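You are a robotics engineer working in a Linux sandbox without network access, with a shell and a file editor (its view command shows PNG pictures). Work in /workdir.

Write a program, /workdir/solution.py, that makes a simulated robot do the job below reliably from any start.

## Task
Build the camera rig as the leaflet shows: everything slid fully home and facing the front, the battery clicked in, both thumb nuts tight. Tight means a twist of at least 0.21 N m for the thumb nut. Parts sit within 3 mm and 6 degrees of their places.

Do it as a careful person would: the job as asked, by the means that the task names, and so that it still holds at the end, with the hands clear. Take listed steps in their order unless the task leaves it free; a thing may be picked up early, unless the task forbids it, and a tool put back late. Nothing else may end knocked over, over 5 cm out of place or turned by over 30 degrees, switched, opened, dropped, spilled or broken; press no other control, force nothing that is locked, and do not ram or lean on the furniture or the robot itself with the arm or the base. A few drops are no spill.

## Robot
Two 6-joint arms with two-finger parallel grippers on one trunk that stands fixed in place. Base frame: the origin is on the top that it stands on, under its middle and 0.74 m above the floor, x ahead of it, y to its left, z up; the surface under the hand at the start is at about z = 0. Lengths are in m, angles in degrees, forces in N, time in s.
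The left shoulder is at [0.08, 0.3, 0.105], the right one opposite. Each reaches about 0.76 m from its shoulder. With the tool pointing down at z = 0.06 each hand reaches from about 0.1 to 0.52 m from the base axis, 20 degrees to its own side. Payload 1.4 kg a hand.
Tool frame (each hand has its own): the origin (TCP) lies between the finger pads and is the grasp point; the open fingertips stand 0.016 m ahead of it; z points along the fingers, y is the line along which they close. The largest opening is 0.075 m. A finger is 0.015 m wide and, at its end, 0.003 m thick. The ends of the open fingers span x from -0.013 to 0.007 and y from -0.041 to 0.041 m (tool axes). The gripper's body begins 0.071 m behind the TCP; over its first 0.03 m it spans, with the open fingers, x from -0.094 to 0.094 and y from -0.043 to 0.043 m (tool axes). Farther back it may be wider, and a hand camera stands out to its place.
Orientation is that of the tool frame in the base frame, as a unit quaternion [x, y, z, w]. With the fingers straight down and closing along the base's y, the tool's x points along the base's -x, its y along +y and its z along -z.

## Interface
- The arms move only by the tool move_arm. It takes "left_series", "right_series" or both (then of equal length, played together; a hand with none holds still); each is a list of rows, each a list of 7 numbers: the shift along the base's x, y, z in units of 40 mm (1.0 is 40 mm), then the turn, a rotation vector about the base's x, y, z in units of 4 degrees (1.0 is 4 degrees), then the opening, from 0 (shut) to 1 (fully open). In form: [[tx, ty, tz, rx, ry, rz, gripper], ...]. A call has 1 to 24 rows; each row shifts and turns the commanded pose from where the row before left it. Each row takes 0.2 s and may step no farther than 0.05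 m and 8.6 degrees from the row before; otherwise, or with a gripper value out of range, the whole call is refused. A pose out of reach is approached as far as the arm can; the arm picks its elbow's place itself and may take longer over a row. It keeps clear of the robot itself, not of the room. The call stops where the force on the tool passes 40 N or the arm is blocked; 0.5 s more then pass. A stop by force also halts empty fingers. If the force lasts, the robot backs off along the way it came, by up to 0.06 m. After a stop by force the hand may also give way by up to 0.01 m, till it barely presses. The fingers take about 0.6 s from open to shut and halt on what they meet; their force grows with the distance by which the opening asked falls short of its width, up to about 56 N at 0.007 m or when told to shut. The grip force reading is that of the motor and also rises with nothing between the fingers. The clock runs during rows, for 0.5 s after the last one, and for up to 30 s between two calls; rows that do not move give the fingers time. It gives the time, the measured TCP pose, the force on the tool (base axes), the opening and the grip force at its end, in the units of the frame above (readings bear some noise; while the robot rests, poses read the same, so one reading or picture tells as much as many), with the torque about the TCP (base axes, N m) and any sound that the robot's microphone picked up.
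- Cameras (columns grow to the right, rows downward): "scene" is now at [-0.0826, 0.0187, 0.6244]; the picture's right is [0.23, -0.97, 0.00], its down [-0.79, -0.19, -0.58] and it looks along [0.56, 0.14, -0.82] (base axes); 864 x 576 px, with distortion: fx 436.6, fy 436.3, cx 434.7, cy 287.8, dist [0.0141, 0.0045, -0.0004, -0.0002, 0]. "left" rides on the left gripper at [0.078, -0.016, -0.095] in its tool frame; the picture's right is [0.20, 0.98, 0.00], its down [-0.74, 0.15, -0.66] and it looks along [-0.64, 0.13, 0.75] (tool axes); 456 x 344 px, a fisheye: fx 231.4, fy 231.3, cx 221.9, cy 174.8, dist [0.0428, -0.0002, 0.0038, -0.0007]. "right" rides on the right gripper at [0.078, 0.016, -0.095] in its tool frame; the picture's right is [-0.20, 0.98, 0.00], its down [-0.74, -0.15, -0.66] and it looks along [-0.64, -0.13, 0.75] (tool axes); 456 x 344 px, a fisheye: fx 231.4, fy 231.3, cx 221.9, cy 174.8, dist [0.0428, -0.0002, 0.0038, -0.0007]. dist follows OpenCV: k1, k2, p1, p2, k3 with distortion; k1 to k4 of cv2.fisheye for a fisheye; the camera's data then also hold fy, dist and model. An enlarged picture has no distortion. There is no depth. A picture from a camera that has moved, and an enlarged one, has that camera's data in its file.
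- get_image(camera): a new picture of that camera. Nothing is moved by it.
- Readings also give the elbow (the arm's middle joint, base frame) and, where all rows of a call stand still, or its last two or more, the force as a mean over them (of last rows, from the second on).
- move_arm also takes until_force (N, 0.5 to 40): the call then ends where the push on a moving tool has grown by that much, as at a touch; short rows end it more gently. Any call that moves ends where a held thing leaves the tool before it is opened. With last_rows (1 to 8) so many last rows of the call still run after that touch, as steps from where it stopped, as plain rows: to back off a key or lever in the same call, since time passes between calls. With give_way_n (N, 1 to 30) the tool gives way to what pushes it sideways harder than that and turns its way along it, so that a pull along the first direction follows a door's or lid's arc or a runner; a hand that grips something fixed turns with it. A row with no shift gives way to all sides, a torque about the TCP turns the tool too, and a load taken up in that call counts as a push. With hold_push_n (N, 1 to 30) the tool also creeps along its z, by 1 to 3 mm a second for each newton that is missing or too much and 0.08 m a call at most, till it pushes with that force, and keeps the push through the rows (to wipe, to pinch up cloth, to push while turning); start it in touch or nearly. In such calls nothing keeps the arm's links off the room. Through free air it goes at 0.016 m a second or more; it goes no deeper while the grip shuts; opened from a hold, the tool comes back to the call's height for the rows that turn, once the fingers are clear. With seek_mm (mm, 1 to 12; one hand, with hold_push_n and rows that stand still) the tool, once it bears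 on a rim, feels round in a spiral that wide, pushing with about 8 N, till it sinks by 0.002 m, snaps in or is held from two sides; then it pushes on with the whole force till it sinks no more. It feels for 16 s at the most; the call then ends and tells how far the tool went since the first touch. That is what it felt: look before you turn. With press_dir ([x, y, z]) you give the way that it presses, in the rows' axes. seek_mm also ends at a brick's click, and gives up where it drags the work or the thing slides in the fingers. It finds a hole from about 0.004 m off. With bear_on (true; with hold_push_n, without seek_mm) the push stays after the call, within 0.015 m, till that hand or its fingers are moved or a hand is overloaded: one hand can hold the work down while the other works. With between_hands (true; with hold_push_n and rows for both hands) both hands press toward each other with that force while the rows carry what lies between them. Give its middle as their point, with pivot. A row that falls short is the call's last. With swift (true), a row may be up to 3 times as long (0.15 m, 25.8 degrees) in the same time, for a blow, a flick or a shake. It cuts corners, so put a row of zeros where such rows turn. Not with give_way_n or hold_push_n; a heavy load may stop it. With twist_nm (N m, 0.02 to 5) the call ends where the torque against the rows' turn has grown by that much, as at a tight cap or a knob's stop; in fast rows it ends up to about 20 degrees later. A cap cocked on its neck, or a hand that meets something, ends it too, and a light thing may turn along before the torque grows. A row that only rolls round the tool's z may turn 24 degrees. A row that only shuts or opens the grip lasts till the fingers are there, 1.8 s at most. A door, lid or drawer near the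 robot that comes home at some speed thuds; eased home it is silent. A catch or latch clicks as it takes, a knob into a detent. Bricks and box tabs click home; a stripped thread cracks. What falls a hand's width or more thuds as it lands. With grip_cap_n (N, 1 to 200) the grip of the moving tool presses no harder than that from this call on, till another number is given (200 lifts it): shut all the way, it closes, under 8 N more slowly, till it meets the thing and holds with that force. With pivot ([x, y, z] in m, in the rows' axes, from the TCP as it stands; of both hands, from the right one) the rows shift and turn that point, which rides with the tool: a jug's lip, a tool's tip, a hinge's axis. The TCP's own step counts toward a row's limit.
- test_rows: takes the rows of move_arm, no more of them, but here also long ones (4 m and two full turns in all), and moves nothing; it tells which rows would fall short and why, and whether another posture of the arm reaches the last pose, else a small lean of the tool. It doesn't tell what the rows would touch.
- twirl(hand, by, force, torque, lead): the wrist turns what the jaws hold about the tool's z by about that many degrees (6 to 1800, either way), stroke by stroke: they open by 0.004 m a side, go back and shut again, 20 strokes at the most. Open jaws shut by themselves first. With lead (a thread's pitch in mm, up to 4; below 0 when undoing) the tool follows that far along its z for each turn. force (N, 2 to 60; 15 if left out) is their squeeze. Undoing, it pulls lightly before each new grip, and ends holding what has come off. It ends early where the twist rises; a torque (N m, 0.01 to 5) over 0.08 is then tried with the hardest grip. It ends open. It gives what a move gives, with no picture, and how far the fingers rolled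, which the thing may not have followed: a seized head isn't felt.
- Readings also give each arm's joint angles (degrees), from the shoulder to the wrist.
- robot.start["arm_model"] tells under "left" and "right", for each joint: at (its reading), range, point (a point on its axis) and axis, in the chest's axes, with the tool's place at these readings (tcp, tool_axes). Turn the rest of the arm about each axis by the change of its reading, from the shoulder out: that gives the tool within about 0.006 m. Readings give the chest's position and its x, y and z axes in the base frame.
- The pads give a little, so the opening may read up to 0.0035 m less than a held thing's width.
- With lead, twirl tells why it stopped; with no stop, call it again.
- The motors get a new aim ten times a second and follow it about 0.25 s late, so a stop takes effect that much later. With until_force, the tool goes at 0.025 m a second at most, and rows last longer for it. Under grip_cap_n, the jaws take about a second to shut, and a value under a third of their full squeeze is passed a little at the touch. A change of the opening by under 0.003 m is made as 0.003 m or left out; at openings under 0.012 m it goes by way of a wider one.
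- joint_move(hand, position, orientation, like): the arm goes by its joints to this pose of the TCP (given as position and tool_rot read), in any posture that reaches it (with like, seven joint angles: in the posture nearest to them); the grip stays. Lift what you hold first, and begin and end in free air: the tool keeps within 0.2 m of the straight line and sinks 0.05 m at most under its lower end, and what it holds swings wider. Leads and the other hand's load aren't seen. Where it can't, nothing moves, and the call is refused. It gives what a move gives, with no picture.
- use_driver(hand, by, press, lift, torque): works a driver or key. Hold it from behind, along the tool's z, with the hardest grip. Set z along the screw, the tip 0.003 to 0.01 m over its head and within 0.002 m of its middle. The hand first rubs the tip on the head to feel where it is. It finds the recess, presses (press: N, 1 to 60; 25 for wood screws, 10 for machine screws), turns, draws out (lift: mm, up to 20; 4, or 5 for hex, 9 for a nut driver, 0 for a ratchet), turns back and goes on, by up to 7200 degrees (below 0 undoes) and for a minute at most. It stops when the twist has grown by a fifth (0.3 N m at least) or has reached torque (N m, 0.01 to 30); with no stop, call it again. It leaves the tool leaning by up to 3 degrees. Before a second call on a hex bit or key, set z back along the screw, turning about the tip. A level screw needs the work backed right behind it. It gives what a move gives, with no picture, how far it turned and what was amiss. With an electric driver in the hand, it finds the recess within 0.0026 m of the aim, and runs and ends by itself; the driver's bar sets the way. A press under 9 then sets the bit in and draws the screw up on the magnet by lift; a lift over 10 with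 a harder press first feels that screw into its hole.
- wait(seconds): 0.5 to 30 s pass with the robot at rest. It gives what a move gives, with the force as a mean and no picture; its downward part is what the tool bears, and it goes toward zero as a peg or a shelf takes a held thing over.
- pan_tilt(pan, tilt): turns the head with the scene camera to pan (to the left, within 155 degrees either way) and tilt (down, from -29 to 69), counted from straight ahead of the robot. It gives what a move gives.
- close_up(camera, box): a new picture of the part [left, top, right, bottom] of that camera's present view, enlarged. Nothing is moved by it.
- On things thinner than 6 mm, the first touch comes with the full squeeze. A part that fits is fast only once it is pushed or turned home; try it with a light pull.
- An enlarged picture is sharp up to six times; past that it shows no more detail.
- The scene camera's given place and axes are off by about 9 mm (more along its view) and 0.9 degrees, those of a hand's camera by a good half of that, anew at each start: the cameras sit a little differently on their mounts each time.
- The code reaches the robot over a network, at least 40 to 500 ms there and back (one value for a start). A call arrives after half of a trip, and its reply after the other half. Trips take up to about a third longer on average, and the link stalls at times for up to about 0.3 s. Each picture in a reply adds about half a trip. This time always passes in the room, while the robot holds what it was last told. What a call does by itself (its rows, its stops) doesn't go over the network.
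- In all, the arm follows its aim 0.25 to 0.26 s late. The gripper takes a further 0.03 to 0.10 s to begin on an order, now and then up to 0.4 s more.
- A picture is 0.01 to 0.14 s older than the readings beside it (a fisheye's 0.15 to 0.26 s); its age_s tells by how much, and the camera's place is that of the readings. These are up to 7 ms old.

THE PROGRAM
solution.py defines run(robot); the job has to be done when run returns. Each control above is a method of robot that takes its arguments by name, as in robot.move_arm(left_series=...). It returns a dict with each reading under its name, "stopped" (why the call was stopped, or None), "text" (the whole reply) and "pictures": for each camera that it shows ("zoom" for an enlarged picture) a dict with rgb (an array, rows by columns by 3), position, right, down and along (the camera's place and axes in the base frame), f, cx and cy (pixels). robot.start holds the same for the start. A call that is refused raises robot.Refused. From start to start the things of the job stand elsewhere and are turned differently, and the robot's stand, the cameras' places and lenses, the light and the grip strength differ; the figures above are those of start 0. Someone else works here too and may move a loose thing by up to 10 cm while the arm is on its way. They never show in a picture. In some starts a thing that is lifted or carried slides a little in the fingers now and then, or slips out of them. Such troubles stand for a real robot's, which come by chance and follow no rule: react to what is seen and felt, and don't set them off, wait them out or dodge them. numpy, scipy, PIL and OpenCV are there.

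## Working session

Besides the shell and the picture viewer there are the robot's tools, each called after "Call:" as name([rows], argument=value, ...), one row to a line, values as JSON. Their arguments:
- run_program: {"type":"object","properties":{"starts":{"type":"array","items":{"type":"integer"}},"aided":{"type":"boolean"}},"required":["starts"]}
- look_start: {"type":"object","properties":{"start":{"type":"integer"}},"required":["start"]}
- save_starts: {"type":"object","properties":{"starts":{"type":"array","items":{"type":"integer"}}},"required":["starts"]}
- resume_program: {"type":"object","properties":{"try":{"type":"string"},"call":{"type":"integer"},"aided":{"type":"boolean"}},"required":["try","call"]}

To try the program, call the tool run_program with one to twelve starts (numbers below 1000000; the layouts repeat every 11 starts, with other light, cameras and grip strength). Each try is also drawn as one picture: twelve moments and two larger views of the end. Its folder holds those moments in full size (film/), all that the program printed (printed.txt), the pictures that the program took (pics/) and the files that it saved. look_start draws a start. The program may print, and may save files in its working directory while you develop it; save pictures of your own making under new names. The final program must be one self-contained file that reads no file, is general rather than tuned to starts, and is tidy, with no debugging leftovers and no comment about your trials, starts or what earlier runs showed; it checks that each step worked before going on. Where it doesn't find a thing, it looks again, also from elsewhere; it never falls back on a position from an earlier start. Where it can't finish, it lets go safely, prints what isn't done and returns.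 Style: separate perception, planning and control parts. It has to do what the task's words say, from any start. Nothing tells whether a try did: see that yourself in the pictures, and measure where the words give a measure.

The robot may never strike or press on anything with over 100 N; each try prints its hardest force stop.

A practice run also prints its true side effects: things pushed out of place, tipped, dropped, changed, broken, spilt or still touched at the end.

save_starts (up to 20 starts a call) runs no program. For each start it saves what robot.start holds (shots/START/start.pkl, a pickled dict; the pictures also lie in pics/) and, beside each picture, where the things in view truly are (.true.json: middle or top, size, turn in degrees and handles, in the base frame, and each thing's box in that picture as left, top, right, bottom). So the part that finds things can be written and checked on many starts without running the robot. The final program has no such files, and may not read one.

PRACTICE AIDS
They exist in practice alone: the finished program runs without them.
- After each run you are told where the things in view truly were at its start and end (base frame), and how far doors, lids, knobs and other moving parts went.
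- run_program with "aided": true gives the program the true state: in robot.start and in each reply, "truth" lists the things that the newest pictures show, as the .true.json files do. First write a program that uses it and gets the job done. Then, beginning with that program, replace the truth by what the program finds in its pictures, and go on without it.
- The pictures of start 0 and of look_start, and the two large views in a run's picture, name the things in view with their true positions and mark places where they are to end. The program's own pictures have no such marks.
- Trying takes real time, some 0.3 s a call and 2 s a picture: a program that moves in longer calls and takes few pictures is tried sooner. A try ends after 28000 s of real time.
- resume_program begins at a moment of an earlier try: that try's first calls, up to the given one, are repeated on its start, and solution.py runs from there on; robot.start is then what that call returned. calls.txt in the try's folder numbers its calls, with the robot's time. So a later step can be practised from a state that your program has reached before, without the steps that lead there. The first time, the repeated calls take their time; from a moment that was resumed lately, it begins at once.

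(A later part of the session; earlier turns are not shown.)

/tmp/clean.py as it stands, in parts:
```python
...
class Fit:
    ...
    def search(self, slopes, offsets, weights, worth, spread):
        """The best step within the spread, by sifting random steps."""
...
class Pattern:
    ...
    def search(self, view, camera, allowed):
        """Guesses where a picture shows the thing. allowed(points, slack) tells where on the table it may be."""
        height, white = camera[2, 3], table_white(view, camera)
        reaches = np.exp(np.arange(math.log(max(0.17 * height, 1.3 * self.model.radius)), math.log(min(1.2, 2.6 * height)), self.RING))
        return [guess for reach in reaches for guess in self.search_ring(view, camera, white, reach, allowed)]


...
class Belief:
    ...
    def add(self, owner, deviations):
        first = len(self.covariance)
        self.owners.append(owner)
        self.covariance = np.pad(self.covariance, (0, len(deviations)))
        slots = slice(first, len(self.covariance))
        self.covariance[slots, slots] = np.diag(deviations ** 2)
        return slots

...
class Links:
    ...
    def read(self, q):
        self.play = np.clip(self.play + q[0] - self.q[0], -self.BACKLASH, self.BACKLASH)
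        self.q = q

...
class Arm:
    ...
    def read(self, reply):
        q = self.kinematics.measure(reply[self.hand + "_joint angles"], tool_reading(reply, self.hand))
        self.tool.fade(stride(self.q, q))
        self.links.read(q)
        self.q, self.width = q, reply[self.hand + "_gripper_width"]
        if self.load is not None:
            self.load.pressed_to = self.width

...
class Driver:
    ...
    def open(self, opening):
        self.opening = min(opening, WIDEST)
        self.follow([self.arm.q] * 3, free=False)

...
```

```bash
cd /workdir && cat src/i_control.py src/i_scout.py
```

```text
# =====================================================================================
# Control: moving a soft arm with friction in its joints
# =====================================================================================

class Trouble(Exception):
    """A step did not work; it may be tried anew."""


class Driver:
    """Moves one arm. Postures are those that the joints should read; the commands lie beyond them.

    A small filter learns how far the robot's own aim lies from the reckoned one, the sag and the friction.
    """

    FRICTION = np.array([0.25, 0.45, 0.55, 0.43, 0.4, 0.38]) * DEG
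    SCATTER = np.array([0.12, 0.18, 0.18, 0.18, 0.12, 0.14]) * DEG
    AIM_DOUBT = np.diag(np.concatenate([spread_of(2.5, 0.5), np.zeros(12)]) ** 2)
    ROWS, SWINGS = 24, (110, 125, 95, 140)

    def __init__(self, world, arm):
        self.world, self.robot, self.arm, self.kinematics = world, world.robot, arm, arm.kinematics
        self.command, self.opening, self.squeeze = arm.q.copy(), WIDEST, None
        self.lean, self.sag, self.friction = np.zeros(6), np.zeros(6), self.FRICTION.copy()
        self.doubt = self.AIM_DOUBT + np.diag(np.concatenate([np.zeros(6), self.SCATTER, 0.2 * self.FRICTION]) ** 2)
        self.force, self.moment, self.heard = np.zeros(3), np.zeros(3), ""

    def waypoints(self, commands):
        """Commanded postures, with more between those that are too far apart for one row."""
        found = [self.command]
        for q in np.clip(commands, self.kinematics.low + 0.3 * DEG, self.kinematics.high - 0.3 * DEG):
            distance, angle = pose_gap(*self.kinematics.tool(np.array([found[-1], q])))
            found += list(np.linspace(found[-1], q, int(max(distance / 0.045, angle / (7.5 * DEG))) + 2)[1:])
        return found[1:]

    def rows(self, commands):
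        tools = self.kinematics.tool(np.array([self.command, *commands]))
        return np.array([[*(T[:3, 3] - before[:3, 3]) / 0.04, *rotvec(T[:3, :3] @ before[:3, :3].T) / (4 * DEG),
                          self.opening / WIDEST] for before, T in zip(tools, tools[1:])]).tolist()

    def has_lost_load(self, look):
        """Fingers that are shut feel whether their load is there; where they only cradle it, that takes a look."""
        load = self.arm.load
        if load is None or not load.grasp.fills(self.arm.width):
            return load is not None
        return look and self.opening > 0 and not self.world.look_at(self.arm.camera, load).good

    def send(self, commands, **options):
        """Plays commanded postures. It goes on after a stop for a lost load if the load is still there."""
        hand = self.arm.hand
        while commands:
            commands = self.waypoints(commands)
            played, commands = commands[:self.ROWS], commands[self.ROWS:]
            reply = self.robot.move_arm(**{hand + "_series": self.rows(played)}, **options)
            self.world.read(reply)
            self.command, stop = played[-1], reply["stopped"] or ""
            self.force, self.moment = np.array(reply[hand + "_contact_force"]), np.array(reply[hand + "_ft_torque"])
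            self.heard += "".join(line for line in reply["text"].split("\n") if line.startswith("heard"))
            alarm = re.search(r"row (\d+).*left the tool", stop)
            if stop or "out of reach" in reply["text"]:
                self.command = self.arm.q.copy()
                self.doubt += 2 * self.AIM_DOUBT
                if alarm:
                    commands = played[int(alarm[1]):] + commands
                elif stop or commands:
                    self.lean = np.zeros(6)
                    raise Trouble(f"the {hand} arm was stopped: {stop or 'out of reach'}")
            if self.has_lost_load(bool(alarm)):
                raise Trouble(f"the {self.arm.load.kind} has slipped")

    def give(self, q, force, point):
        """How far the commands must lie beyond a posture for the hand to exert a force at a point of the tool."""
        q = q + self.arm.links.bends(q)
        lever = self.kinematics.tool(q)[:3, :3] @ point
        return self.kinematics.jacobian(q).T @ np.concatenate([force, np.cross(lever, force)]) / Kinematics.STIFFNESS

    def bearing(self, q):
        """The part of the command that carries the load."""
        load = self.arm.load
        if load is None:
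            return self.sag
        return self.sag + self.give(q, 9.81 * HANDLINGS[load.kind].mass * Z, apply(load.local, load.model.centre))

    def commands(self, postures):
        found, before = [], self.arm.q
        for q in postures:
            self.lean = np.clip(self.lean + (q - before) / (0.15 * DEG), -1, 1)
            found.append(q + self.lean * self.friction + self.bearing(q))
            before = q
        return found

    def learn(self, start):
        """Takes in where the joints have come to rest in free air."""
        q, axes = self.arm.q, np.eye(6)
        axes[3:, 3:] = self.kinematics.tool(q)[:3, :3]
        slopes = np.hstack([np.linalg.solve(self.kinematics.jacobian(q), axes), np.eye(6), np.diag(self.lean)])
        sliding = (np.abs(self.lean) > 0.99) & (np.abs(q - start) > 0.1 * DEG)
        noise = np.diag(np.where(sliding, self.SCATTER, self.friction) ** 2)
        miss = self.command - self.lean * self.friction - self.bearing(q) - q
        if miss @ np.linalg.solve(slopes @ self.doubt @ slopes.T + noise, miss) > 40:
            self.doubt += self.AIM_DOUBT
        gain = self.doubt @ slopes.T @ np.linalg.inv(slopes @ self.doubt @ slopes.T + noise)
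        step = gain @ miss
        self.doubt -= gain @ slopes @ self.doubt
        self.command = self.command - slopes[:, :6] @ step[:6]
        self.sag, self.friction = self.sag + step[6:12], self.friction + step[12:]

    def forget(self, travel):
        """The sag that was learnt in one place holds less in the next."""
        keep = np.ones(18)
        keep[6:12] = math.exp(-travel / 0.12 - 0.05)
        self.sag = self.sag * keep[6:12]
        self.doubt = self.doubt * np.outer(keep, keep) + np.diag((1 - keep ** 2) * np.tile(1.3 * self.SCATTER, 3) ** 2)

    def follow(self, postures, free=True):
        """Passes through postures, one a row; free tells that nothing is touched at the end."""
        start = self.arm.q
        if free:
            self.forget(stride(start, postures[-1]))
        commands = self.commands(postures)
        self.send(commands + commands[-1:])
        distance, angle = pose_gap(*self.kinematics.tool(np.array([postures[-1], self.arm.q])))
        if free and (distance > 0.025 or angle > 7 * DEG):
            self.doubt += 4 * self.AIM_DOUBT
            self.retreat(np.array([start, *postures]))
            raise Trouble(f"the {self.arm.hand} arm has met something")
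        if free:
            self.learn(start)

    def retreat(self, way):
        """Takes the force off and goes back a little along a way on which the arm was held up."""
        way = way[stride(way, self.arm.q).argmin()::-1]
        self.relax()
        self.follow(list(way[:1 + np.cumprod(stride(way, way[0]) < 0.04).sum()]), free=False)

    def home_in(self, goal, onward, miss, tolerance, attempts=8):
        """Comes up to a posture till miss() is small, each joint from the side that it will go on from."""
        run_up = np.where(onward < goal, -1, 1) * np.maximum(np.abs(onward - goal), 0.3 * DEG)
        for attempt in range(attempts):
            self.follow([goal - share * run_up for share in (0.7, 1, 1, 0.6, 0.3, 0.1, 0)], free=False)
            self.sag = self.sag + (0.8 if attempt < 2 else 0.55) * np.clip(goal - self.arm.q, -DEG, DEG)
            if miss() < tolerance * (1 + 0.1 * attempt):
                break

    def carry_on(self, changes):
        """Shifts the present command by some changes of posture, one a row."""
        commands = list(self.command + changes)
        self.send(commands + commands[-1:])

    def press(self, postures, force, point, ramp=2):
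        """Passes through postures while the hand exerts a force (base axes) at a point of the tool."""
        postures = [postures[0]] * (ramp - 1) + list(postures)
        commands = [command + min(1, (i + 1) / ramp) * self.give(q, force, point)
                    for i, (q, command) in enumerate(zip(postures, self.commands(postures)))]
        self.send(commands + commands[-1:])

    def bear_down(self, force, point):
        """Builds up a strong force for a moment. The arm yields so far under it that the call may be stopped."""
        q = self.arm.q
        give, easy = self.give(q, force, point), q + self.bearing(q)
        gentle = min(0.7, 0.08 / pose_gap(*self.kinematics.tool(np.array([q, q + give])))[0])
        try:
            self.send([easy + share * give for share in (*np.linspace(0, gentle, 5)[1:], gentle, 1, 1, gentle, gentle / 2, 0, 0)])
        except Trouble:
            self.relax()

    def relax(self, rows=2):
        """Takes the force off where the hand stands."""
        self.lean = np.zeros(6)
        easy = self.arm.q + self.bearing(self.arm.q)
        self.send([*np.linspace(self.command, easy, rows)[1:], easy])

    def posture(self, T):
        q, room = self.arm.posture_for(T)
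        if np.min(room) < 0:
            raise Trouble(f"a pose is out of the {self.arm.hand} arm's reach")
        return q

    def first_free(self, tools):
        """The posture for the first of some tool poses that is within reach and has room, or else for the last."""
        q, room = self.arm.posture_for(np.array(tools))
        fitting = np.flatnonzero((room > 2 * DEG) & (self.space().clearance(q) > 5 * MM))
        return q[fitting[0]] if len(fitting) else self.posture(tools[-1])

    def postures_near(self, tools):
        """Postures for tool poses, kept within the joints' ranges."""
        q = self.arm.posture_for(np.array(tools))[0]
        return list(np.clip(q, self.kinematics.low + DEG, self.kinematics.high - DEG))

    def line(self, goal, step=8 * MM):
        """Postures along the straight way to a true tool pose."""
        start = self.arm.tool.pose()
        distance, angle = pose_gap(start, goal)
        count = int(max(distance, 0.15 * angle) / step) + 1
        return self.posture(np.array([blend(start, goal, (i + 1) / count) for i in range(count)]))

    def glide(self, goal, step=8 * MM, free=True):
        self.follow(self.line(goal, step), free)

    def withdraw(self, offset):
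        """Shifts the hand (base axes); where a joint is at its end, the hand leans instead."""
        postures, start = [self.arm.q], self.kinematics.tool(self.arm.q)
        for share in np.linspace(0, 1, int(np.linalg.norm(offset) / (6 * MM)) + 2)[1:]:
            postures.append(self.kinematics.nearest(pose(share * offset) @ start, postures[-1]))
        self.follow(postures[1:], free=False)

    def space(self):
        load = self.arm.load
        return Space(self.arm, self.world.obstacles(self.arm), self.world.wall,
                     self.opening if load is None else self.arm.width, None if load is None else (load.model, load.local))

    def way_to(self, goal, demands):
        """A way to a posture that keeps the first gap and height of some that it can."""
        space = self.space()
        demands = demands or [(0.025, 0.11)] * (self.arm.load is None) + [(0.025, 0.0), (0.01, 0.0)]
        routers = (Router(space, self.arm.q, goal, *demand, self.world.setbacks) for demand in demands)
        return next(filter(None, (router.find() for router in routers)), None)

    def travel(self, goal, demands=()):
        """Goes through free space to a posture, the slower the nearer it is to something."""
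        space, way = self.space(), self.way_to(goal, demands)
        if way is None:
            raise Trouble(f"there is no free way for the {self.arm.hand} arm")
        postures = []
        for a, b in zip(way, way[1:]):
            fine = between(a, b, 4 * MM)
            along = stride(a, fine)
            pace = np.clip(4 * MM + 0.7 * space.clearance(fine), 6 * MM, 0.04)
            pace[[0, -1]] = np.minimum(pace[[0, -1]], 0.01)
            pace = np.sqrt((pace ** 2 + 0.012 * np.abs(along[:, None] - along)).min(1))
            times = np.concatenate([[0], np.cumsum(np.diff(along) / pace[1:])])
            shares = np.interp(np.linspace(0, times[-1], int(times[-1]) + 2)[1:], times, np.linspace(0, 1, len(fine)))
            postures += list(a + shares[:, None] * (b - a))
        self.follow(postures)

    def shut(self, squeeze):
        options = {} if squeeze == self.squeeze else {"grip_cap_n": squeeze}
        self.opening, self.squeeze = 0.0, squeeze
        self.send([self.command] * 3, **options)

    def close_to(self, width):
        """Closes the fingers to a width and no farther. They make no small steps, so they open again for each try."""
        asked, self.squeeze = width - 0.4 * MM, None
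        for _ in range(6):
            self.opening = width + 7 * MM
            self.send([self.command] * 2, grip_cap_n=200)
            self.opening = asked
            self.send([self.command] * 3)
            if abs(self.arm.width - width) < 0.22 * MM:
                break
            asked -= np.clip(0.6 * (self.arm.width - width), -0.25 * MM, 0.25 * MM)

    def open(self, opening):
        self.opening = min(opening, WIDEST)
        self.follow([self.arm.q] * 3, free=False)

    def is_parked(self):
        return min(stride(self.arm.folded(swing), self.arm.q) for swing in self.SWINGS) < 0.03

    def parking(self):
        postures = np.array([self.arm.folded(swing) for swing in self.SWINGS])
        return postures[self.space().clearance(postures).argmax()]

    def park(self, demands=()):
        """Folds the arm away to its own side."""
        if not self.is_parked():
            self.travel(self.parking(), demands)


class Drivers(dict):
    """The drivers of both arms."""

    def __init__(self, world):
        super().__init__({arm: Driver(world, arm) for arm in world.arms})

    def use(self, arm):
        """An arm's driver, once the other arm is out of its way; where it hems that one in, it makes room first."""
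        other = self[self[arm].world.other(arm)]
        if not other.is_parked() and other.way_to(other.parking(), ()) is None:
            self[arm].park()
        other.park()
        return self[arm]


# =====================================================================================
# Control: looking about
# =====================================================================================

class Scout:
    """Moves the head and the hands' cameras about to find the things and to check on them."""

    CAUTIOUS = ((0.06, 0.13), (0.035, 0.12), (0.02, 0.1))

    def __init__(self, world, drivers):
        self.world, self.drivers, self.finder = world, drivers, Finder(world)

    def survey(self, bodies, tilt=52):
        world = self.world
        self.finder.search(world.scene, [(world.turn_head(pan, tilt), world.scene.pose()) for pan in (45, -45, 0)], bodies)

    def go_to_lookout(self, lookouts):
        """Brings a hand to the best of some lookouts that it can get to."""
        for arm, q in lookouts[:4]:
            driver = self.drivers.use(arm)
            driver.opening = WIDEST
            if driver.way_to(q, self.CAUTIOUS) is not None:
                driver.travel(q, self.CAUTIOUS)
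                return arm
        return None

    def look_at(self, body, arms, distance, gap, earlier):
        """Brings a hand to where its camera sees a thing well, from a new side."""
        points = apply(body.pose(), body.model.skin(14 * MM)[:, 0])
        arm = self.go_to_lookout(plan_lookout(self.world, arms, points, np.ones(len(points)), distance, gap, body, earlier))
        if arm is not None:
            earlier.append(arm.camera.pose()[:3, 3])
        return arm

    def look_round(self, arm, view, reach=0.5):
        """Checks the things on the table that a hand's camera shows, and searches for those that are missed."""
        world, camera = self.world, arm.camera
        distances = {body: np.linalg.norm(body.centre() - camera.pose()[:3, 3]) for body in world.known()
                     if body.parent is None and body.kind != "easel"}
        self.finder.check(view, camera, [body for body in sorted(distances, key=distances.get)
                                         if distances[body] < (reach if body.found_from is None else 0.65)])
        if world.missing():
            self.finder.search(camera, [(view, camera.pose())], world.missing())

    def calibrate(self, arm):
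        """Learns an arm's errors from how its camera sees the stand and the things round it."""
        world, stand, earlier, fitted = self.world, self.world.the("stand"), [], 0
        for _ in range(6):
            if self.look_at(stand, [arm], 0.45, 0.07 if fitted == 0 else 0.05, earlier) is None:
                continue
            view = world.picture(arm.camera)
            sighting = Sighting(world, view, arm.camera, stand, stand.pieces())
            if sighting.score > 0.75 and sighting.length > 0.6:
                sighting.believe(stand)
                self.look_round(arm, view)
                fitted += 1
                if fitted == 2:
                    break
        if not fitted:
            raise Trouble(f"the {arm.hand} hand's camera does not find the stand")

    def start(self):
        """Gets to know the cameras, the arms and the table."""
        world = self.world
        for side, arm in zip((1, -1), world.arms):
            world.find_mount(arm)
            world.look(world.scene, [world.plates], np.array([0.06, side * 0.23, 0]), 0.07)
        landmarks = [world.the("stand"), world.the("easel")]
        self.survey(landmarks, 48)
        for arm, driver in self.drivers.items():
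            driver.withdraw(max(0.0, 0.19 - arm.tool.pose()[2, 3]) * Z)
        if landmarks[0].astray:
            self.survey([body for body in landmarks if body.astray], 42)
        for driver in self.drivers.values():
            driver.park(self.CAUTIOUS)
        self.survey(world.missing())
        if landmarks[0].astray:
            raise Trouble("the stand is not to be seen")
        for arm in world.arms:
            self.calibrate(arm)

    def make_sure(self):
        """Looks from another side at each thing that has been seen from one side only."""
        world, eyes = self.world, {}
        for _ in world.bodies:
            body = next((body for body in world.known() if body.found_from is not None), None)
            if body is None:
                break
            earlier = eyes.setdefault(body, [body.found_from])
            arm = self.look_at(body, world.arms, 0.4, 0.05, earlier)
            if arm is not None:
                self.look_round(arm, world.picture(arm.camera))
            if arm is None or len(earlier) > 2:
                body.found_from = None

    def find_missing(self, rounds):
        """Looks from place after place till nothing is missed."""
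        world, earlier = self.world, []
        self.make_sure()
        for round_ in range(rounds):
            if not world.missing():
                break
            if round_ == 5:
                self.finder.unseen[:], world.mistakes = 1, []
                for body in world.missing():
                    body.tumbled = body.kind in HANDLINGS
            if round_ % 4 == 1:
                self.survey(world.missing())
            else:
                weights = self.finder.prospects() + 1e-9
                arm = self.go_to_lookout(plan_lookout(world, world.arms, Finder.FIELD, weights, 0.45, 0.05, None, earlier[-2:]))
                if arm is not None:
                    earlier.append(arm.camera.pose()[:3, 3])
                    self.look_round(arm, world.picture(arm.camera))
            self.make_sure()
        self.finder.unseen[:] = 1

    def overlook(self, body, hold):
        """Looks from above a grasp at a thing and its neighbours; tells whether all is as it was planned for."""
        world, arm, driver = self.world, hold.arm, self.drivers.use(hold.arm)
        before = {other: other.pose() for other in world.known() if np.linalg.norm(other.centre() - body.centre()) < 0.2}
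        tool = body.pose() @ hold.tool() @ shift(z=-0.05)
        driver.opening = WIDEST
        driver.travel(plan_overlook(driver.space(), tool))
        view, earlier = world.picture(arm.camera), [arm.camera.pose()[:3, 3]]
        self.look_round(arm, view, 0.35)
        if has_front(body.kind) and (body.setbacks or Sighting(world, view, arm.camera, body, body.pieces()).score < 0.88):
            body.certainty = min(body.certainty, Finder.SURE)
        for attempt in range(3):
            if body.astray or body.certainty > Finder.SURE:
                break
            looker = self.look_at(body, world.arms, 0.3, 0.03, earlier) if attempt else arm
            if looker is not None:
                self.finder.reconsider(looker.camera, body)
        body.certainty, body.found_from = 2 * Finder.SURE, None
        gaps = np.array([pose_gap(T, other.pose()) for other, T in before.items()])
        return not any(other.astray for other in before) and (gaps < [8 * MM, 8 * DEG]).all()
```

```bash
cd /workdir && cat src/f_world.py
```

```text
# =====================================================================================
# Perception: the arms, the cameras and the things, kept up to date by looking
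# =====================================================================================

WIDEST = 0.075
BERTH = 0.02
NOWHERE = shift(z=-2)
INVENTORY = ("stand", "easel", "holder", "filter", "camera", "battery", "hood", "grip", "grip", "bar", "nut", "nut",
             "light", "microphone", "windshield")


def tool_reading(reply, hand):
    return pose(reply[hand + "_position"], Rotation.from_quat(reply[hand + "_tool_rot"]).as_matrix())


class Camera(Frame):
    """A camera on its mount; `wide` is a full picture of it, which tells its lens."""

    def __init__(self, belief, name, parent, local, deviations, wide):
        super().__init__(belief, parent, local, deviations)
        self.name, self.wide = name, wide

    def pixels(self, points):
        return self.wide.project(apply(inv(self.pose()), points))

    def sees(self, point, border=10):
        return apply(inv(self.pose()), point)[2] > 0.03 and bool(self.wide.shows(self.pixels(point), border))

    def window(self, centre, radius):
        """The box in the full picture round a ball, or None if that takes about the whole picture."""
        size = self.wide.size
        pixels = self.pixels(centre + radius * np.vstack([self.pose()[:3, :2].T, -self.pose()[:3, :2].T]))
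        shape = size / size[1] if self.name == "scene" else np.ones(2)
        half = max((np.ptp(pixels, axis=0) / shape).max(), size[1] / 7) * shape / 2
        if half[1] > 0.42 * size[1]:
            return None
        middle = np.clip((pixels.min(0) + pixels.max(0)) / 2, half + 1, size - half - 1)
        return [int(round(v)) for v in (*(middle - half), *(middle + half))]


class Arm:
    """What is known of one arm. Its readings place the TCP best in the middle of its field, pointing down."""

    ZEROED_AT = np.array([0, 25, 75, 80, 0, 0]) * DEG

    def __init__(self, belief, hand, start):
        self.hand, self.kinematics = hand, Kinematics(hand, start["arm_model"][hand])
        reading = tool_reading(start, hand)
        self.q, self.width, self.load = self.kinematics.solve(reading)[0], start[hand + "_gripper_width"], None
        self.links = Links(belief, self.kinematics, self.ZEROED_AT)
        self.tool = Slack(belief, self.links)
        self.tool.expect(None, self.kinematics.tool(self.ZEROED_AT), spread_of(2.5, 90))
        self.links.read(self.q)
        wide = View(start["pictures"][hand], hand)
        self.camera = Camera(belief, hand, self.tool, inv(reading) @ wide.given, spread_of(np.array([4, 4, 7]), 0.35), wide)

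    def read(self, reply):
        q = self.kinematics.measure(reply[self.hand + "_joint angles"], tool_reading(reply, self.hand))
        self.tool.fade(stride(self.q, q))
        self.links.read(q)
        self.q, self.width = q, reply[self.hand + "_gripper_width"]
        if self.load is not None:
            self.load.pressed_to = self.width

    def true_tool(self, q):
        """Where the tool truly is at these readings."""
        return self.links.footing() @ self.kinematics.tool(q + self.links.bends(q)) @ self.tool.local

    def posture_for(self, T, rough=False):
        """The readings at which the tool truly has this pose, and their room to the joints' ends."""
        q, room = self.kinematics.solve(inv(self.links.footing()) @ T @ inv(self.tool.local))
        q = q - (self.links.errors[:6] if rough else self.links.bends(q))
        return q, np.minimum(room, np.minimum(q - self.kinematics.low, self.kinematics.high - q).min(-1))

    def tool_for(self, T):
        """The tool's pose that gives the load this pose."""
        return T @ inv(self.load.local)

    def folded(self, swing=110):
        """The posture in which the arm is drawn in, swung so many degrees to its own side."""
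        return np.array([-self.kinematics.sign * swing, -25, 100, 75, 0, 0]) * DEG

    def hand_pieces(self, width):
        """Fingers and palm in the tool's axes."""
        return [(finger, shift(y=side * width / 2)) for side, finger in zip(SIDES, FINGERS)] + [(PALMS[self.hand], np.eye(4))]

    def link_piece(self, q, berth=0.0):
        rods = [Drum(a / MM, b / MM, (radius + berth) / MM, WHITE, drawn=False)
                for (a, b), radius in zip(self.kinematics.limbs(q), Kinematics.LIMB_RADII)]
        return Model(rods), inv(self.kinematics.tool(q))

    def fingers(self):
        return self.hand_pieces(self.width)[:2]

    def pieces(self, berth=0.0):
        return self.hand_pieces(self.width) + [self.link_piece(self.q, berth)]


class Sighting:
    """How well a frame's models fit one picture, and what that tells of its pose.

    The leeway is a further doubt in the frame's pose, or in that of another frame which carries it.
    """

    def __init__(self, world, view, camera, frame, pieces, leeway=0.0, carrier=None):
        self.camera, self.seen, self.leeway, self.carrier = camera, frame.pose_in(camera), leeway, carrier
        covariance, eye, loose = world.belief.covariance.copy(), camera.pose(), (carrier or frame).slots
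        covariance[loose, loose] += leeway
        corners = np.vstack([apply(local, model.corners) for model, local in pieces])
        centre, radius = corners.mean(0), np.linalg.norm(np.ptp(corners, axis=0)) / 2
        self.floor = scatter(spread_of(0.3, 0.3 * MM / radius / DEG), pose(centre))
        slopes = frame.slopes(camera)
        prior = slopes @ covariance @ slopes.T + self.floor
        follow = covariance @ slopes.T @ np.linalg.inv(prior)
        stray = 2.5 * math.sqrt(np.trace(prior[:3, :3]))
        others = [(other.pose(), other.slopes(None) @ follow, parts)
                  for other, parts in world.in_line(camera, frame, apply(frame.pose(), centre), radius + stray)]
        eye_follows = camera.slopes(None) @ follow

        def place(x):
            moved = eye @ twist_pose(eye_follows @ x)
            own = moved @ self.seen @ twist_pose(x)
            poses = [own @ local for _, local in pieces]
            for T, follows, parts in others:
                T = T @ twist_pose(follows @ x)
                poses += [T @ local for _, local in parts]
            return [moved], poses

        models = [model for model, _ in pieces + [part for *_, parts in others for part in parts]]
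        fit = Fit([view], models, range(len(pieces)), place, prior).run(searches=1 + (stray > 3 * MM) + (stray > 0.02))
        self.fit, self.score, self.length = fit, fit.score, sum(fit.length.values())
        self.shown = self.length > min(0.03, 1.5 * radius)
        self.good = self.shown and self.score > 0.5
        self.evidence = (self.score - 0.65) * self.length / (6 * MM)
        sharpness = np.linalg.inv(fit.covariance)
        self.information, self.pull = sharpness - fit.prior, sharpness @ fit.x

    def beats(self, other):
        """Whether this fit, which had more leeway, is clearly the better one."""
        return self.good and self.score > max(0.7, other.score + 0.06 + 0.008 / self.length) and self.length > 0.6 * other.length

    def pose(self):
        """Where the first model lies by this fit."""
        return self.fit.place(self.fit.x)[1][0]

    def believe(self, frame):
        loose = (self.carrier or frame).slots
        frame.belief.covariance[loose, loose] += self.leeway
        blur = np.linalg.inv(np.eye(6) + self.information @ self.floor)
        frame.belief.update(frame, self.camera, self.seen, blur @ self.information, blur @ self.pull)


class World:
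    """Everything on the table."""

    def __init__(self, robot):
        self.robot, self.belief, self.setbacks = robot, Belief(), 0
        self.arms = [Arm(self.belief, hand, robot.start) for hand in HANDS]
        self.bodies = [Body(self.belief, kind, NOWHERE, np.zeros(6)) for kind in INVENTORY]
        self.on_table, self.mistakes, self.failed_grasps = [arm.kinematics.base[:2] for arm in self.arms], [], []
        wide = View(robot.start["pictures"]["scene"], "scene")
        self.neck = Frame(self.belief, None, wide.given, spread_of(0.3, 0.04))
        self.scene = Camera(self.belief, "scene", self.neck, np.eye(4), spread_of(np.array([6, 6, 12]), 0.7), wide)
        self.plates = Body(self.belief, "plates", np.eye(4), spread_of(0.3, 0.03))

    @property
    def wall(self):
        """A plane just behind the easel, past which no arm goes."""
        easel = self.the("easel")
        T = easel.pose() if easel.was_seen() else flat_pose(0.8, 0, -math.pi / 2)
        return np.append(-T[:3, 1], T[:3, 1] @ T[:3, 3] + 0.2)

    def the(self, kind):
        return next(body for body in self.bodies if body.kind == kind)

    def known(self):
        return [body for body in self.bodies if not body.astray]

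    def missing(self):
        return [body for body in self.bodies if body.astray]

    def lose(self, body):
        """Marks a thing as missed, and forgets a place that was never borne out; the filter and its holder go together."""
        pair = self.the("filter"), self.the("holder")
        together = body in pair and not pair[0].tumbled and np.linalg.norm(pair[0].centre() - pair[1].centre()) < 0.04
        mistaken = (pair[1] if together else body).found_from is not None
        for missed in pair if together else [body]:
            missed.astray, missed.found_from = True, None
            if mistaken:
                self.mistakes.append((missed.kind, missed.centre()))
                missed.place(None, NOWHERE, np.zeros(6))

    def read(self, reply):
        for arm in self.arms:
            arm.read(reply)

    def loose(self):
        return [body for body in self.known() if body.kind in HANDLINGS and body.parent is None]

    def other(self, arm):
        return next(other for other in self.arms if other is not arm)

    def things(self, without=()):
        return [(POLE, np.eye(4))] + [(body.model, body.pose()) for body in self.bodies if body not in without]

    def obstacles(self, arm, without=()):
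        """Models and poses of all that an arm has to keep off."""
        other = self.other(arm)
        return self.things([arm.load, *without]) + [(model, other.tool.pose() @ local) for model, local in other.pieces(BERTH)]

    def obstacles_when_parked(self, arm, without):
        """The same once the other arm is folded away."""
        other = self.other(arm)
        model, local = other.link_piece(other.folded(), BERTH + 0.01)
        return self.things(without) + [(model, other.true_tool(other.folded()) @ local)]

    def family(self, body):
        """A thing and all that it is fitted on, from the stand up."""
        return (self.family(body.parent) if body.parent in self.bodies else []) + [body]

    def in_view(self, camera):
        """The frames, with their pieces, that a camera may show."""
        groups = [(body, body.pieces()) for body in self.known()]
        groups += [(self.plates, [(POLE, np.eye(4))])] * (camera is not self.scene)
        return groups + [(arm.tool, arm.fingers() if camera is arm.camera else arm.pieces()) for arm in self.arms]

    def screens(self, camera, without=None):
        """Models and poses of all that may hide something from a camera."""
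        return [(model, frame.pose() @ local) for frame, pieces in self.in_view(camera) if frame is not without
                for model, local in pieces]

    def in_line(self, camera, frame, centre, radius):
        """The frames, with their pieces, that a camera sees before or behind a ball."""
        eye = camera.pose()[:3, 3]

        def cone(point, size):
            return unit(point - eye), math.asin(min(1.0, size / np.linalg.norm(point - eye)))

        axis, angle = cone(centre, radius)
        for other, pieces in self.in_view(camera):
            cones = [cone(apply(other.pose() @ local, model.centre), model.radius) for model, local in pieces]
            near = [piece for piece, (way, width) in zip(pieces, cones)
                    if width > 1.5 or math.acos(np.clip(way @ axis, -1, 1)) < angle + width]
            if near and other is not frame:
                yield other, near

    def turn_head(self, pan, tilt):
        self.read(self.robot.pan_tilt(pan=float(np.clip(pan, -150, 150)), tilt=float(np.clip(tilt, -25, 68))))
        self.scene.wide = self.picture(self.scene)
        self.neck.place(None, self.scene.wide.given, spread_of(0.3, 0.04))
        return self.scene.wide

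    def face(self, point):
        way = point - self.scene.pose()[:3, 3]
        return self.turn_head(math.atan2(point[1], point[0]) / DEG, math.atan2(-way[2], math.hypot(*way[:2])) / DEG)

    def picture(self, camera, centre=None, radius=None):
        """A new picture: the full one, or a ball enlarged."""
        if camera is self.scene and centre is not None and not camera.sees(centre, 70):
            self.face(centre)
        window = None if centre is None else camera.window(centre, radius)
        if window is None:
            return View(self.robot.get_image(camera=camera.name)["pictures"][camera.name], camera.name)
        return View(self.robot.close_up(camera=camera.name, box=window)["pictures"]["zoom"], camera.name)

    def best_sighting(self, view, camera, body):
        """Fits a thing to a picture; where it does not fit well, it may have moved a little.

        A hand's own camera tells how its load lies in the fingers; other cameras tell where that hand is.
        """
        best = Sighting(self, view, camera, body, body.pieces())
        hand = next((arm.tool for arm in self.arms if body.parent is arm.tool and camera is not arm.camera), None)
        play = body.play() if hand is None else np.diag(spread_of(1.5, 0.3) ** 2)
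        for factor, enough in ((1.0, 1.0 if body.grasp is None else 1.2), (6.0, 0.75)):
            if best.shown and best.score < enough:
                wider = Sighting(self, view, camera, body, body.pieces(), factor * play, hand)
                best = wider if wider.beats(best) else best
        return best

    def observe(self, view, camera, body):
        sighting = self.best_sighting(view, camera, body)
        if sighting.good:
            sighting.believe(body)
        return sighting

    def look(self, camera, bodies, centre=None, radius=None):
        """Takes one picture and refines these bodies by it, one after the other."""
        view = self.picture(camera, centre, radius)
        return {body: self.observe(view, camera, body) for body in bodies}

    def picture_of(self, camera, body):
        stray = 2.5 * math.sqrt(np.linalg.eigvalsh(body.doubt(camera)[:3, :3])[-1])
        return self.picture(camera, body.centre(), body.model.radius + stray + 8 * MM)

    def look_at(self, camera, body):
        return self.observe(self.picture_of(camera, body), camera, body)

    def look_at_load(self, arm):
        """Looks how a load lies in the fingers, and tells whether it was seen. It may have swung round between the pads."""
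        def evidence(angle):
            body.local = pads @ turn(Y, angle * DEG) @ inv(pads) @ local
            sightings = [Sighting(self, view, camera, body, body.pieces(), 2 * body.play()) for camera, view in views]
            return sum(sighting.evidence for sighting in sightings if sighting.shown) + 4 * (angle == 0)

        body, local, pads = arm.load, arm.load.local, pose(arm.load.grasp.pinch.contact())
        view = self.picture_of(arm.camera, body)
        sighting = self.best_sighting(view, arm.camera, body)
        if sighting.good and sighting.score > 1.0:
            sighting.believe(body)
            return True
        middle = apply(arm.tool.pose(), pads[:3, 3])
        radius = np.linalg.norm(body.centre() - middle) + body.model.radius + 0.015
        views = [(camera, self.picture(camera, middle, radius)) for camera in (arm.camera, self.scene)]
        angle = max(range(-100, 101, 20), key=evidence)
        if evidence(angle) < 2:
            body.local = local
            return False
        if angle:
            body.loosen(spread_of([4, 0.3, 4], [1, 10, 1]), inv(body.local) @ pads)
        return any([self.observe(view, camera, body).good for camera, view in views])

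    def find_mount(self, arm):
        """Learns where a hand's camera sits from the open fingers that it shows."""
        view = self.picture(arm.camera, apply(arm.tool.pose(), [-0.005, 0, 0]), 0.058)
        sighting = Sighting(self, view, arm.camera, arm.tool, arm.fingers())
        if sighting.good:
            sighting.believe(arm.tool)
        return sighting.good
```

```bash
cd /workdir && cat src/*.py > /tmp/clean.py && python3 - <<'E'
import ast,re,collections,builtins,symtable
s=open('/tmp/clean.py').read(); t=ast.parse(s)
words=collections.Counter(re.findall(r'[A-Za-z_]\w*',re.sub(r'"""(.|\n)*?"""','',s)))
for n in ast.walk(t):
    if isinstance(n,(ast.FunctionDef,ast.ClassDef)) and words[n.name]<2 and not n.name.startswith('__'): print('unused def',n.name,n.lineno)
# attributes stored but never loaded
st=collections.defaultdict(list); ld=set()
for n in ast.walk(t):
    if isinstance(n,ast.Attribute):
        (st[n.attr].append(n.lineno) if isinstance(n.ctx,ast.Store) else ld.add(n.attr))
print('attr never read',[(k,v) for k,v in st.items() if k not in ld])
names_ld={n.id for n in ast.walk(t) if isinstance(n,ast.Name) and isinstance(n.ctx,ast.Load)}
def tops(body):
    for n in body:
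        if isinstance(n,(ast.Assign,ast.AnnAssign)):
            for x in ast.walk(n):
                if isinstance(x,ast.Name) and isinstance(x.ctx,ast.Store): yield x
        elif isinstance(n,ast.ClassDef): yield from tops(n.body)
print('const never read',[(x.id,x.lineno) for x in tops(t.body) if x.id not in names_ld and x.id not in ld])
# unused locals/args
for f in ast.walk(t):
    if isinstance(f,ast.FunctionDef):
        L={n.id for n in ast.walk(f) if isinstance(n,ast.Name) and isinstance(n.ctx,ast.Load)}
        S={n.id for n in ast.walk(f) if isinstance(n,ast.Name) and isinstance(n.ctx,ast.Store)}|{a.arg for a in f.args.args}
        u=[x for x in S-L if x not in('self','_','cls')]
        if u: print('unused local',f.name,f.lineno,u)
# undefined globals
top=symtable.symtable(s,'x','exec'); G={x.get_name() for x in top.get_symbols() if x.is_assigned() or x.is_imported() or x.is_namespace()}
def walk(tb):
    for x in tb.get_symbols():
        if x.is_global() and x.get_name() not in G and not hasattr(builtins,x.get_name()): print('UNDEFINED',x.get_name(),tb.get_name())
    for c in tb.get_children(): walk(c)
walk(top)
# attributes read but defined nowhere (own objects)
defs={n.name for n in ast.walk(t) if isinstance(n,(ast.FunctionDef,ast.ClassDef))}|set(st)|{x.id for x in tops(t.body)}
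import numpy as np,cv2,math,itertools,scipy.ndimage as nd
known=set(dir(np))|set(dir(np.ndarray))|set(dir(np.linalg))|set(dir(cv2))|set(dir(math))|set(dir(itertools))|set(dir(list))|set(dir(dict))|set(dir(str))|set(dir(nd))
print('attr unknown',sorted(ld-defs-known))
for i in t.body:
    if isinstance(i,(ast.Import,ast.ImportFrom)):
        for a in i.names:
            if (a.asname or a.name) not in names_ld: print('unused import',a.name)
print('lines',s.count('\n'),'longest',max(map(len,s.split('\n'))), 'over 130:',sum(len(l)>130 for l in s.split('\n')), 'over 120:',sum(len(l)>120 for l in s.split('\n')))
print([l.strip() for l in s.split('\n') if re.search(r'open\(|print\(|truth|debug|TODO|trial|start \d',l) and 'driver.open' not in l][:40])
E
grep -n "^# " /tmp/clean.py | grep -v "====" 
```

```text
unused def yaw_of 59
attr never read []
const never read []
unused local edges 341 ['step']
unused local search_ring 951 ['score']
unused local finish 3686 ['tolerance']
attr unknown ['Refused', '_replace', 'align_vectors', 'as_matrix', 'as_rotvec', 'cache', 'close_up', 'default_rng', 'equations', 'from_matrix', 'from_quat', 'get_image', 'integers', 'least_squares', 'move_arm', 'normal', 'pan_tilt', 'permutation', 'sliding_window_view', 'stride_tricks', 'suppress', 'uniform']
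lines 3894 longest 143 over 130: 14 over 120: 83
['def trials(self, body, view, camera, centre):', 'model, chosen, trials = MODELS[shape], [], []', 'trials.append(Trial(body, guess, sighting, sighting.evidence))', 'if trials:', 'best = max(trials, key=lambda trial: trial.evidence)', 'return trials', 'def accept(self, trial, rivals):', 'world, body = self.world, trial.body', 'suppose(body, body.model, None, trial.guess.pose, 40, 20, not body.tumbled)', 'trial.sighting.believe(body)', 'body.certainty = min([trial.evidence - rival.evidence for rival in rivals] + [2 * self.SURE])', 'body.found_from = None if body.kind in ("stand", "easel") else trial.sighting.camera.pose()[:3, 3]', 'trials = [trial for body in bodies for trial in self.trials(body, view, camera, centre)]', 'trials = [trial._replace(evidence=trial.evidence + bias[1] * alike(trial.body.kind, trial.guess.pose, bias[0], 45 * DEG))', 'for trial in trials]', 'best = max(trials, key=lambda trial: trial.evidence, default=None)', 'self.accept(best, [trial for trial in trials if trial.body is not best.body', 'or not alike(best.body.kind, trial.guess.pose, best.guess.pose, 45 * DEG)])', 'def open(self, opening):', 'self.drivers[arm].open(opening)', 'print(f"Setback: {trouble}.")', 'print("Not done: " + ", ".join(undone) + "." if undone else "The rig is built.")']
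16:# Geometry and kinematics
219:# Solids: the shapes that the parts are modelled from
490:# The things of the job. Lengths in mm; x is to the right, -y the front, z = 0 the foot
608:# Perception: fitting models to the edges in pictures
855:# Perception: searching a picture for things that rest on the table
997:# Perception: one Kalman filter for the arms, the cameras and the things
1224:# Perception: the arms, the cameras and the things, kept up to date by looking
1554:# Perception: finding the things that are astray
1836:# Planning: free space and paths
1982:# Planning: grasps, and the way from where a thing lies to where it belongs
2611:# Planning: where to look from
2665:# Control: moving a soft arm with friction in its joints
2948:# Control: looking about
3087:# Control: taking, passing and putting down
3307:# Control: fitting a thing to its host
3785:# The job
```

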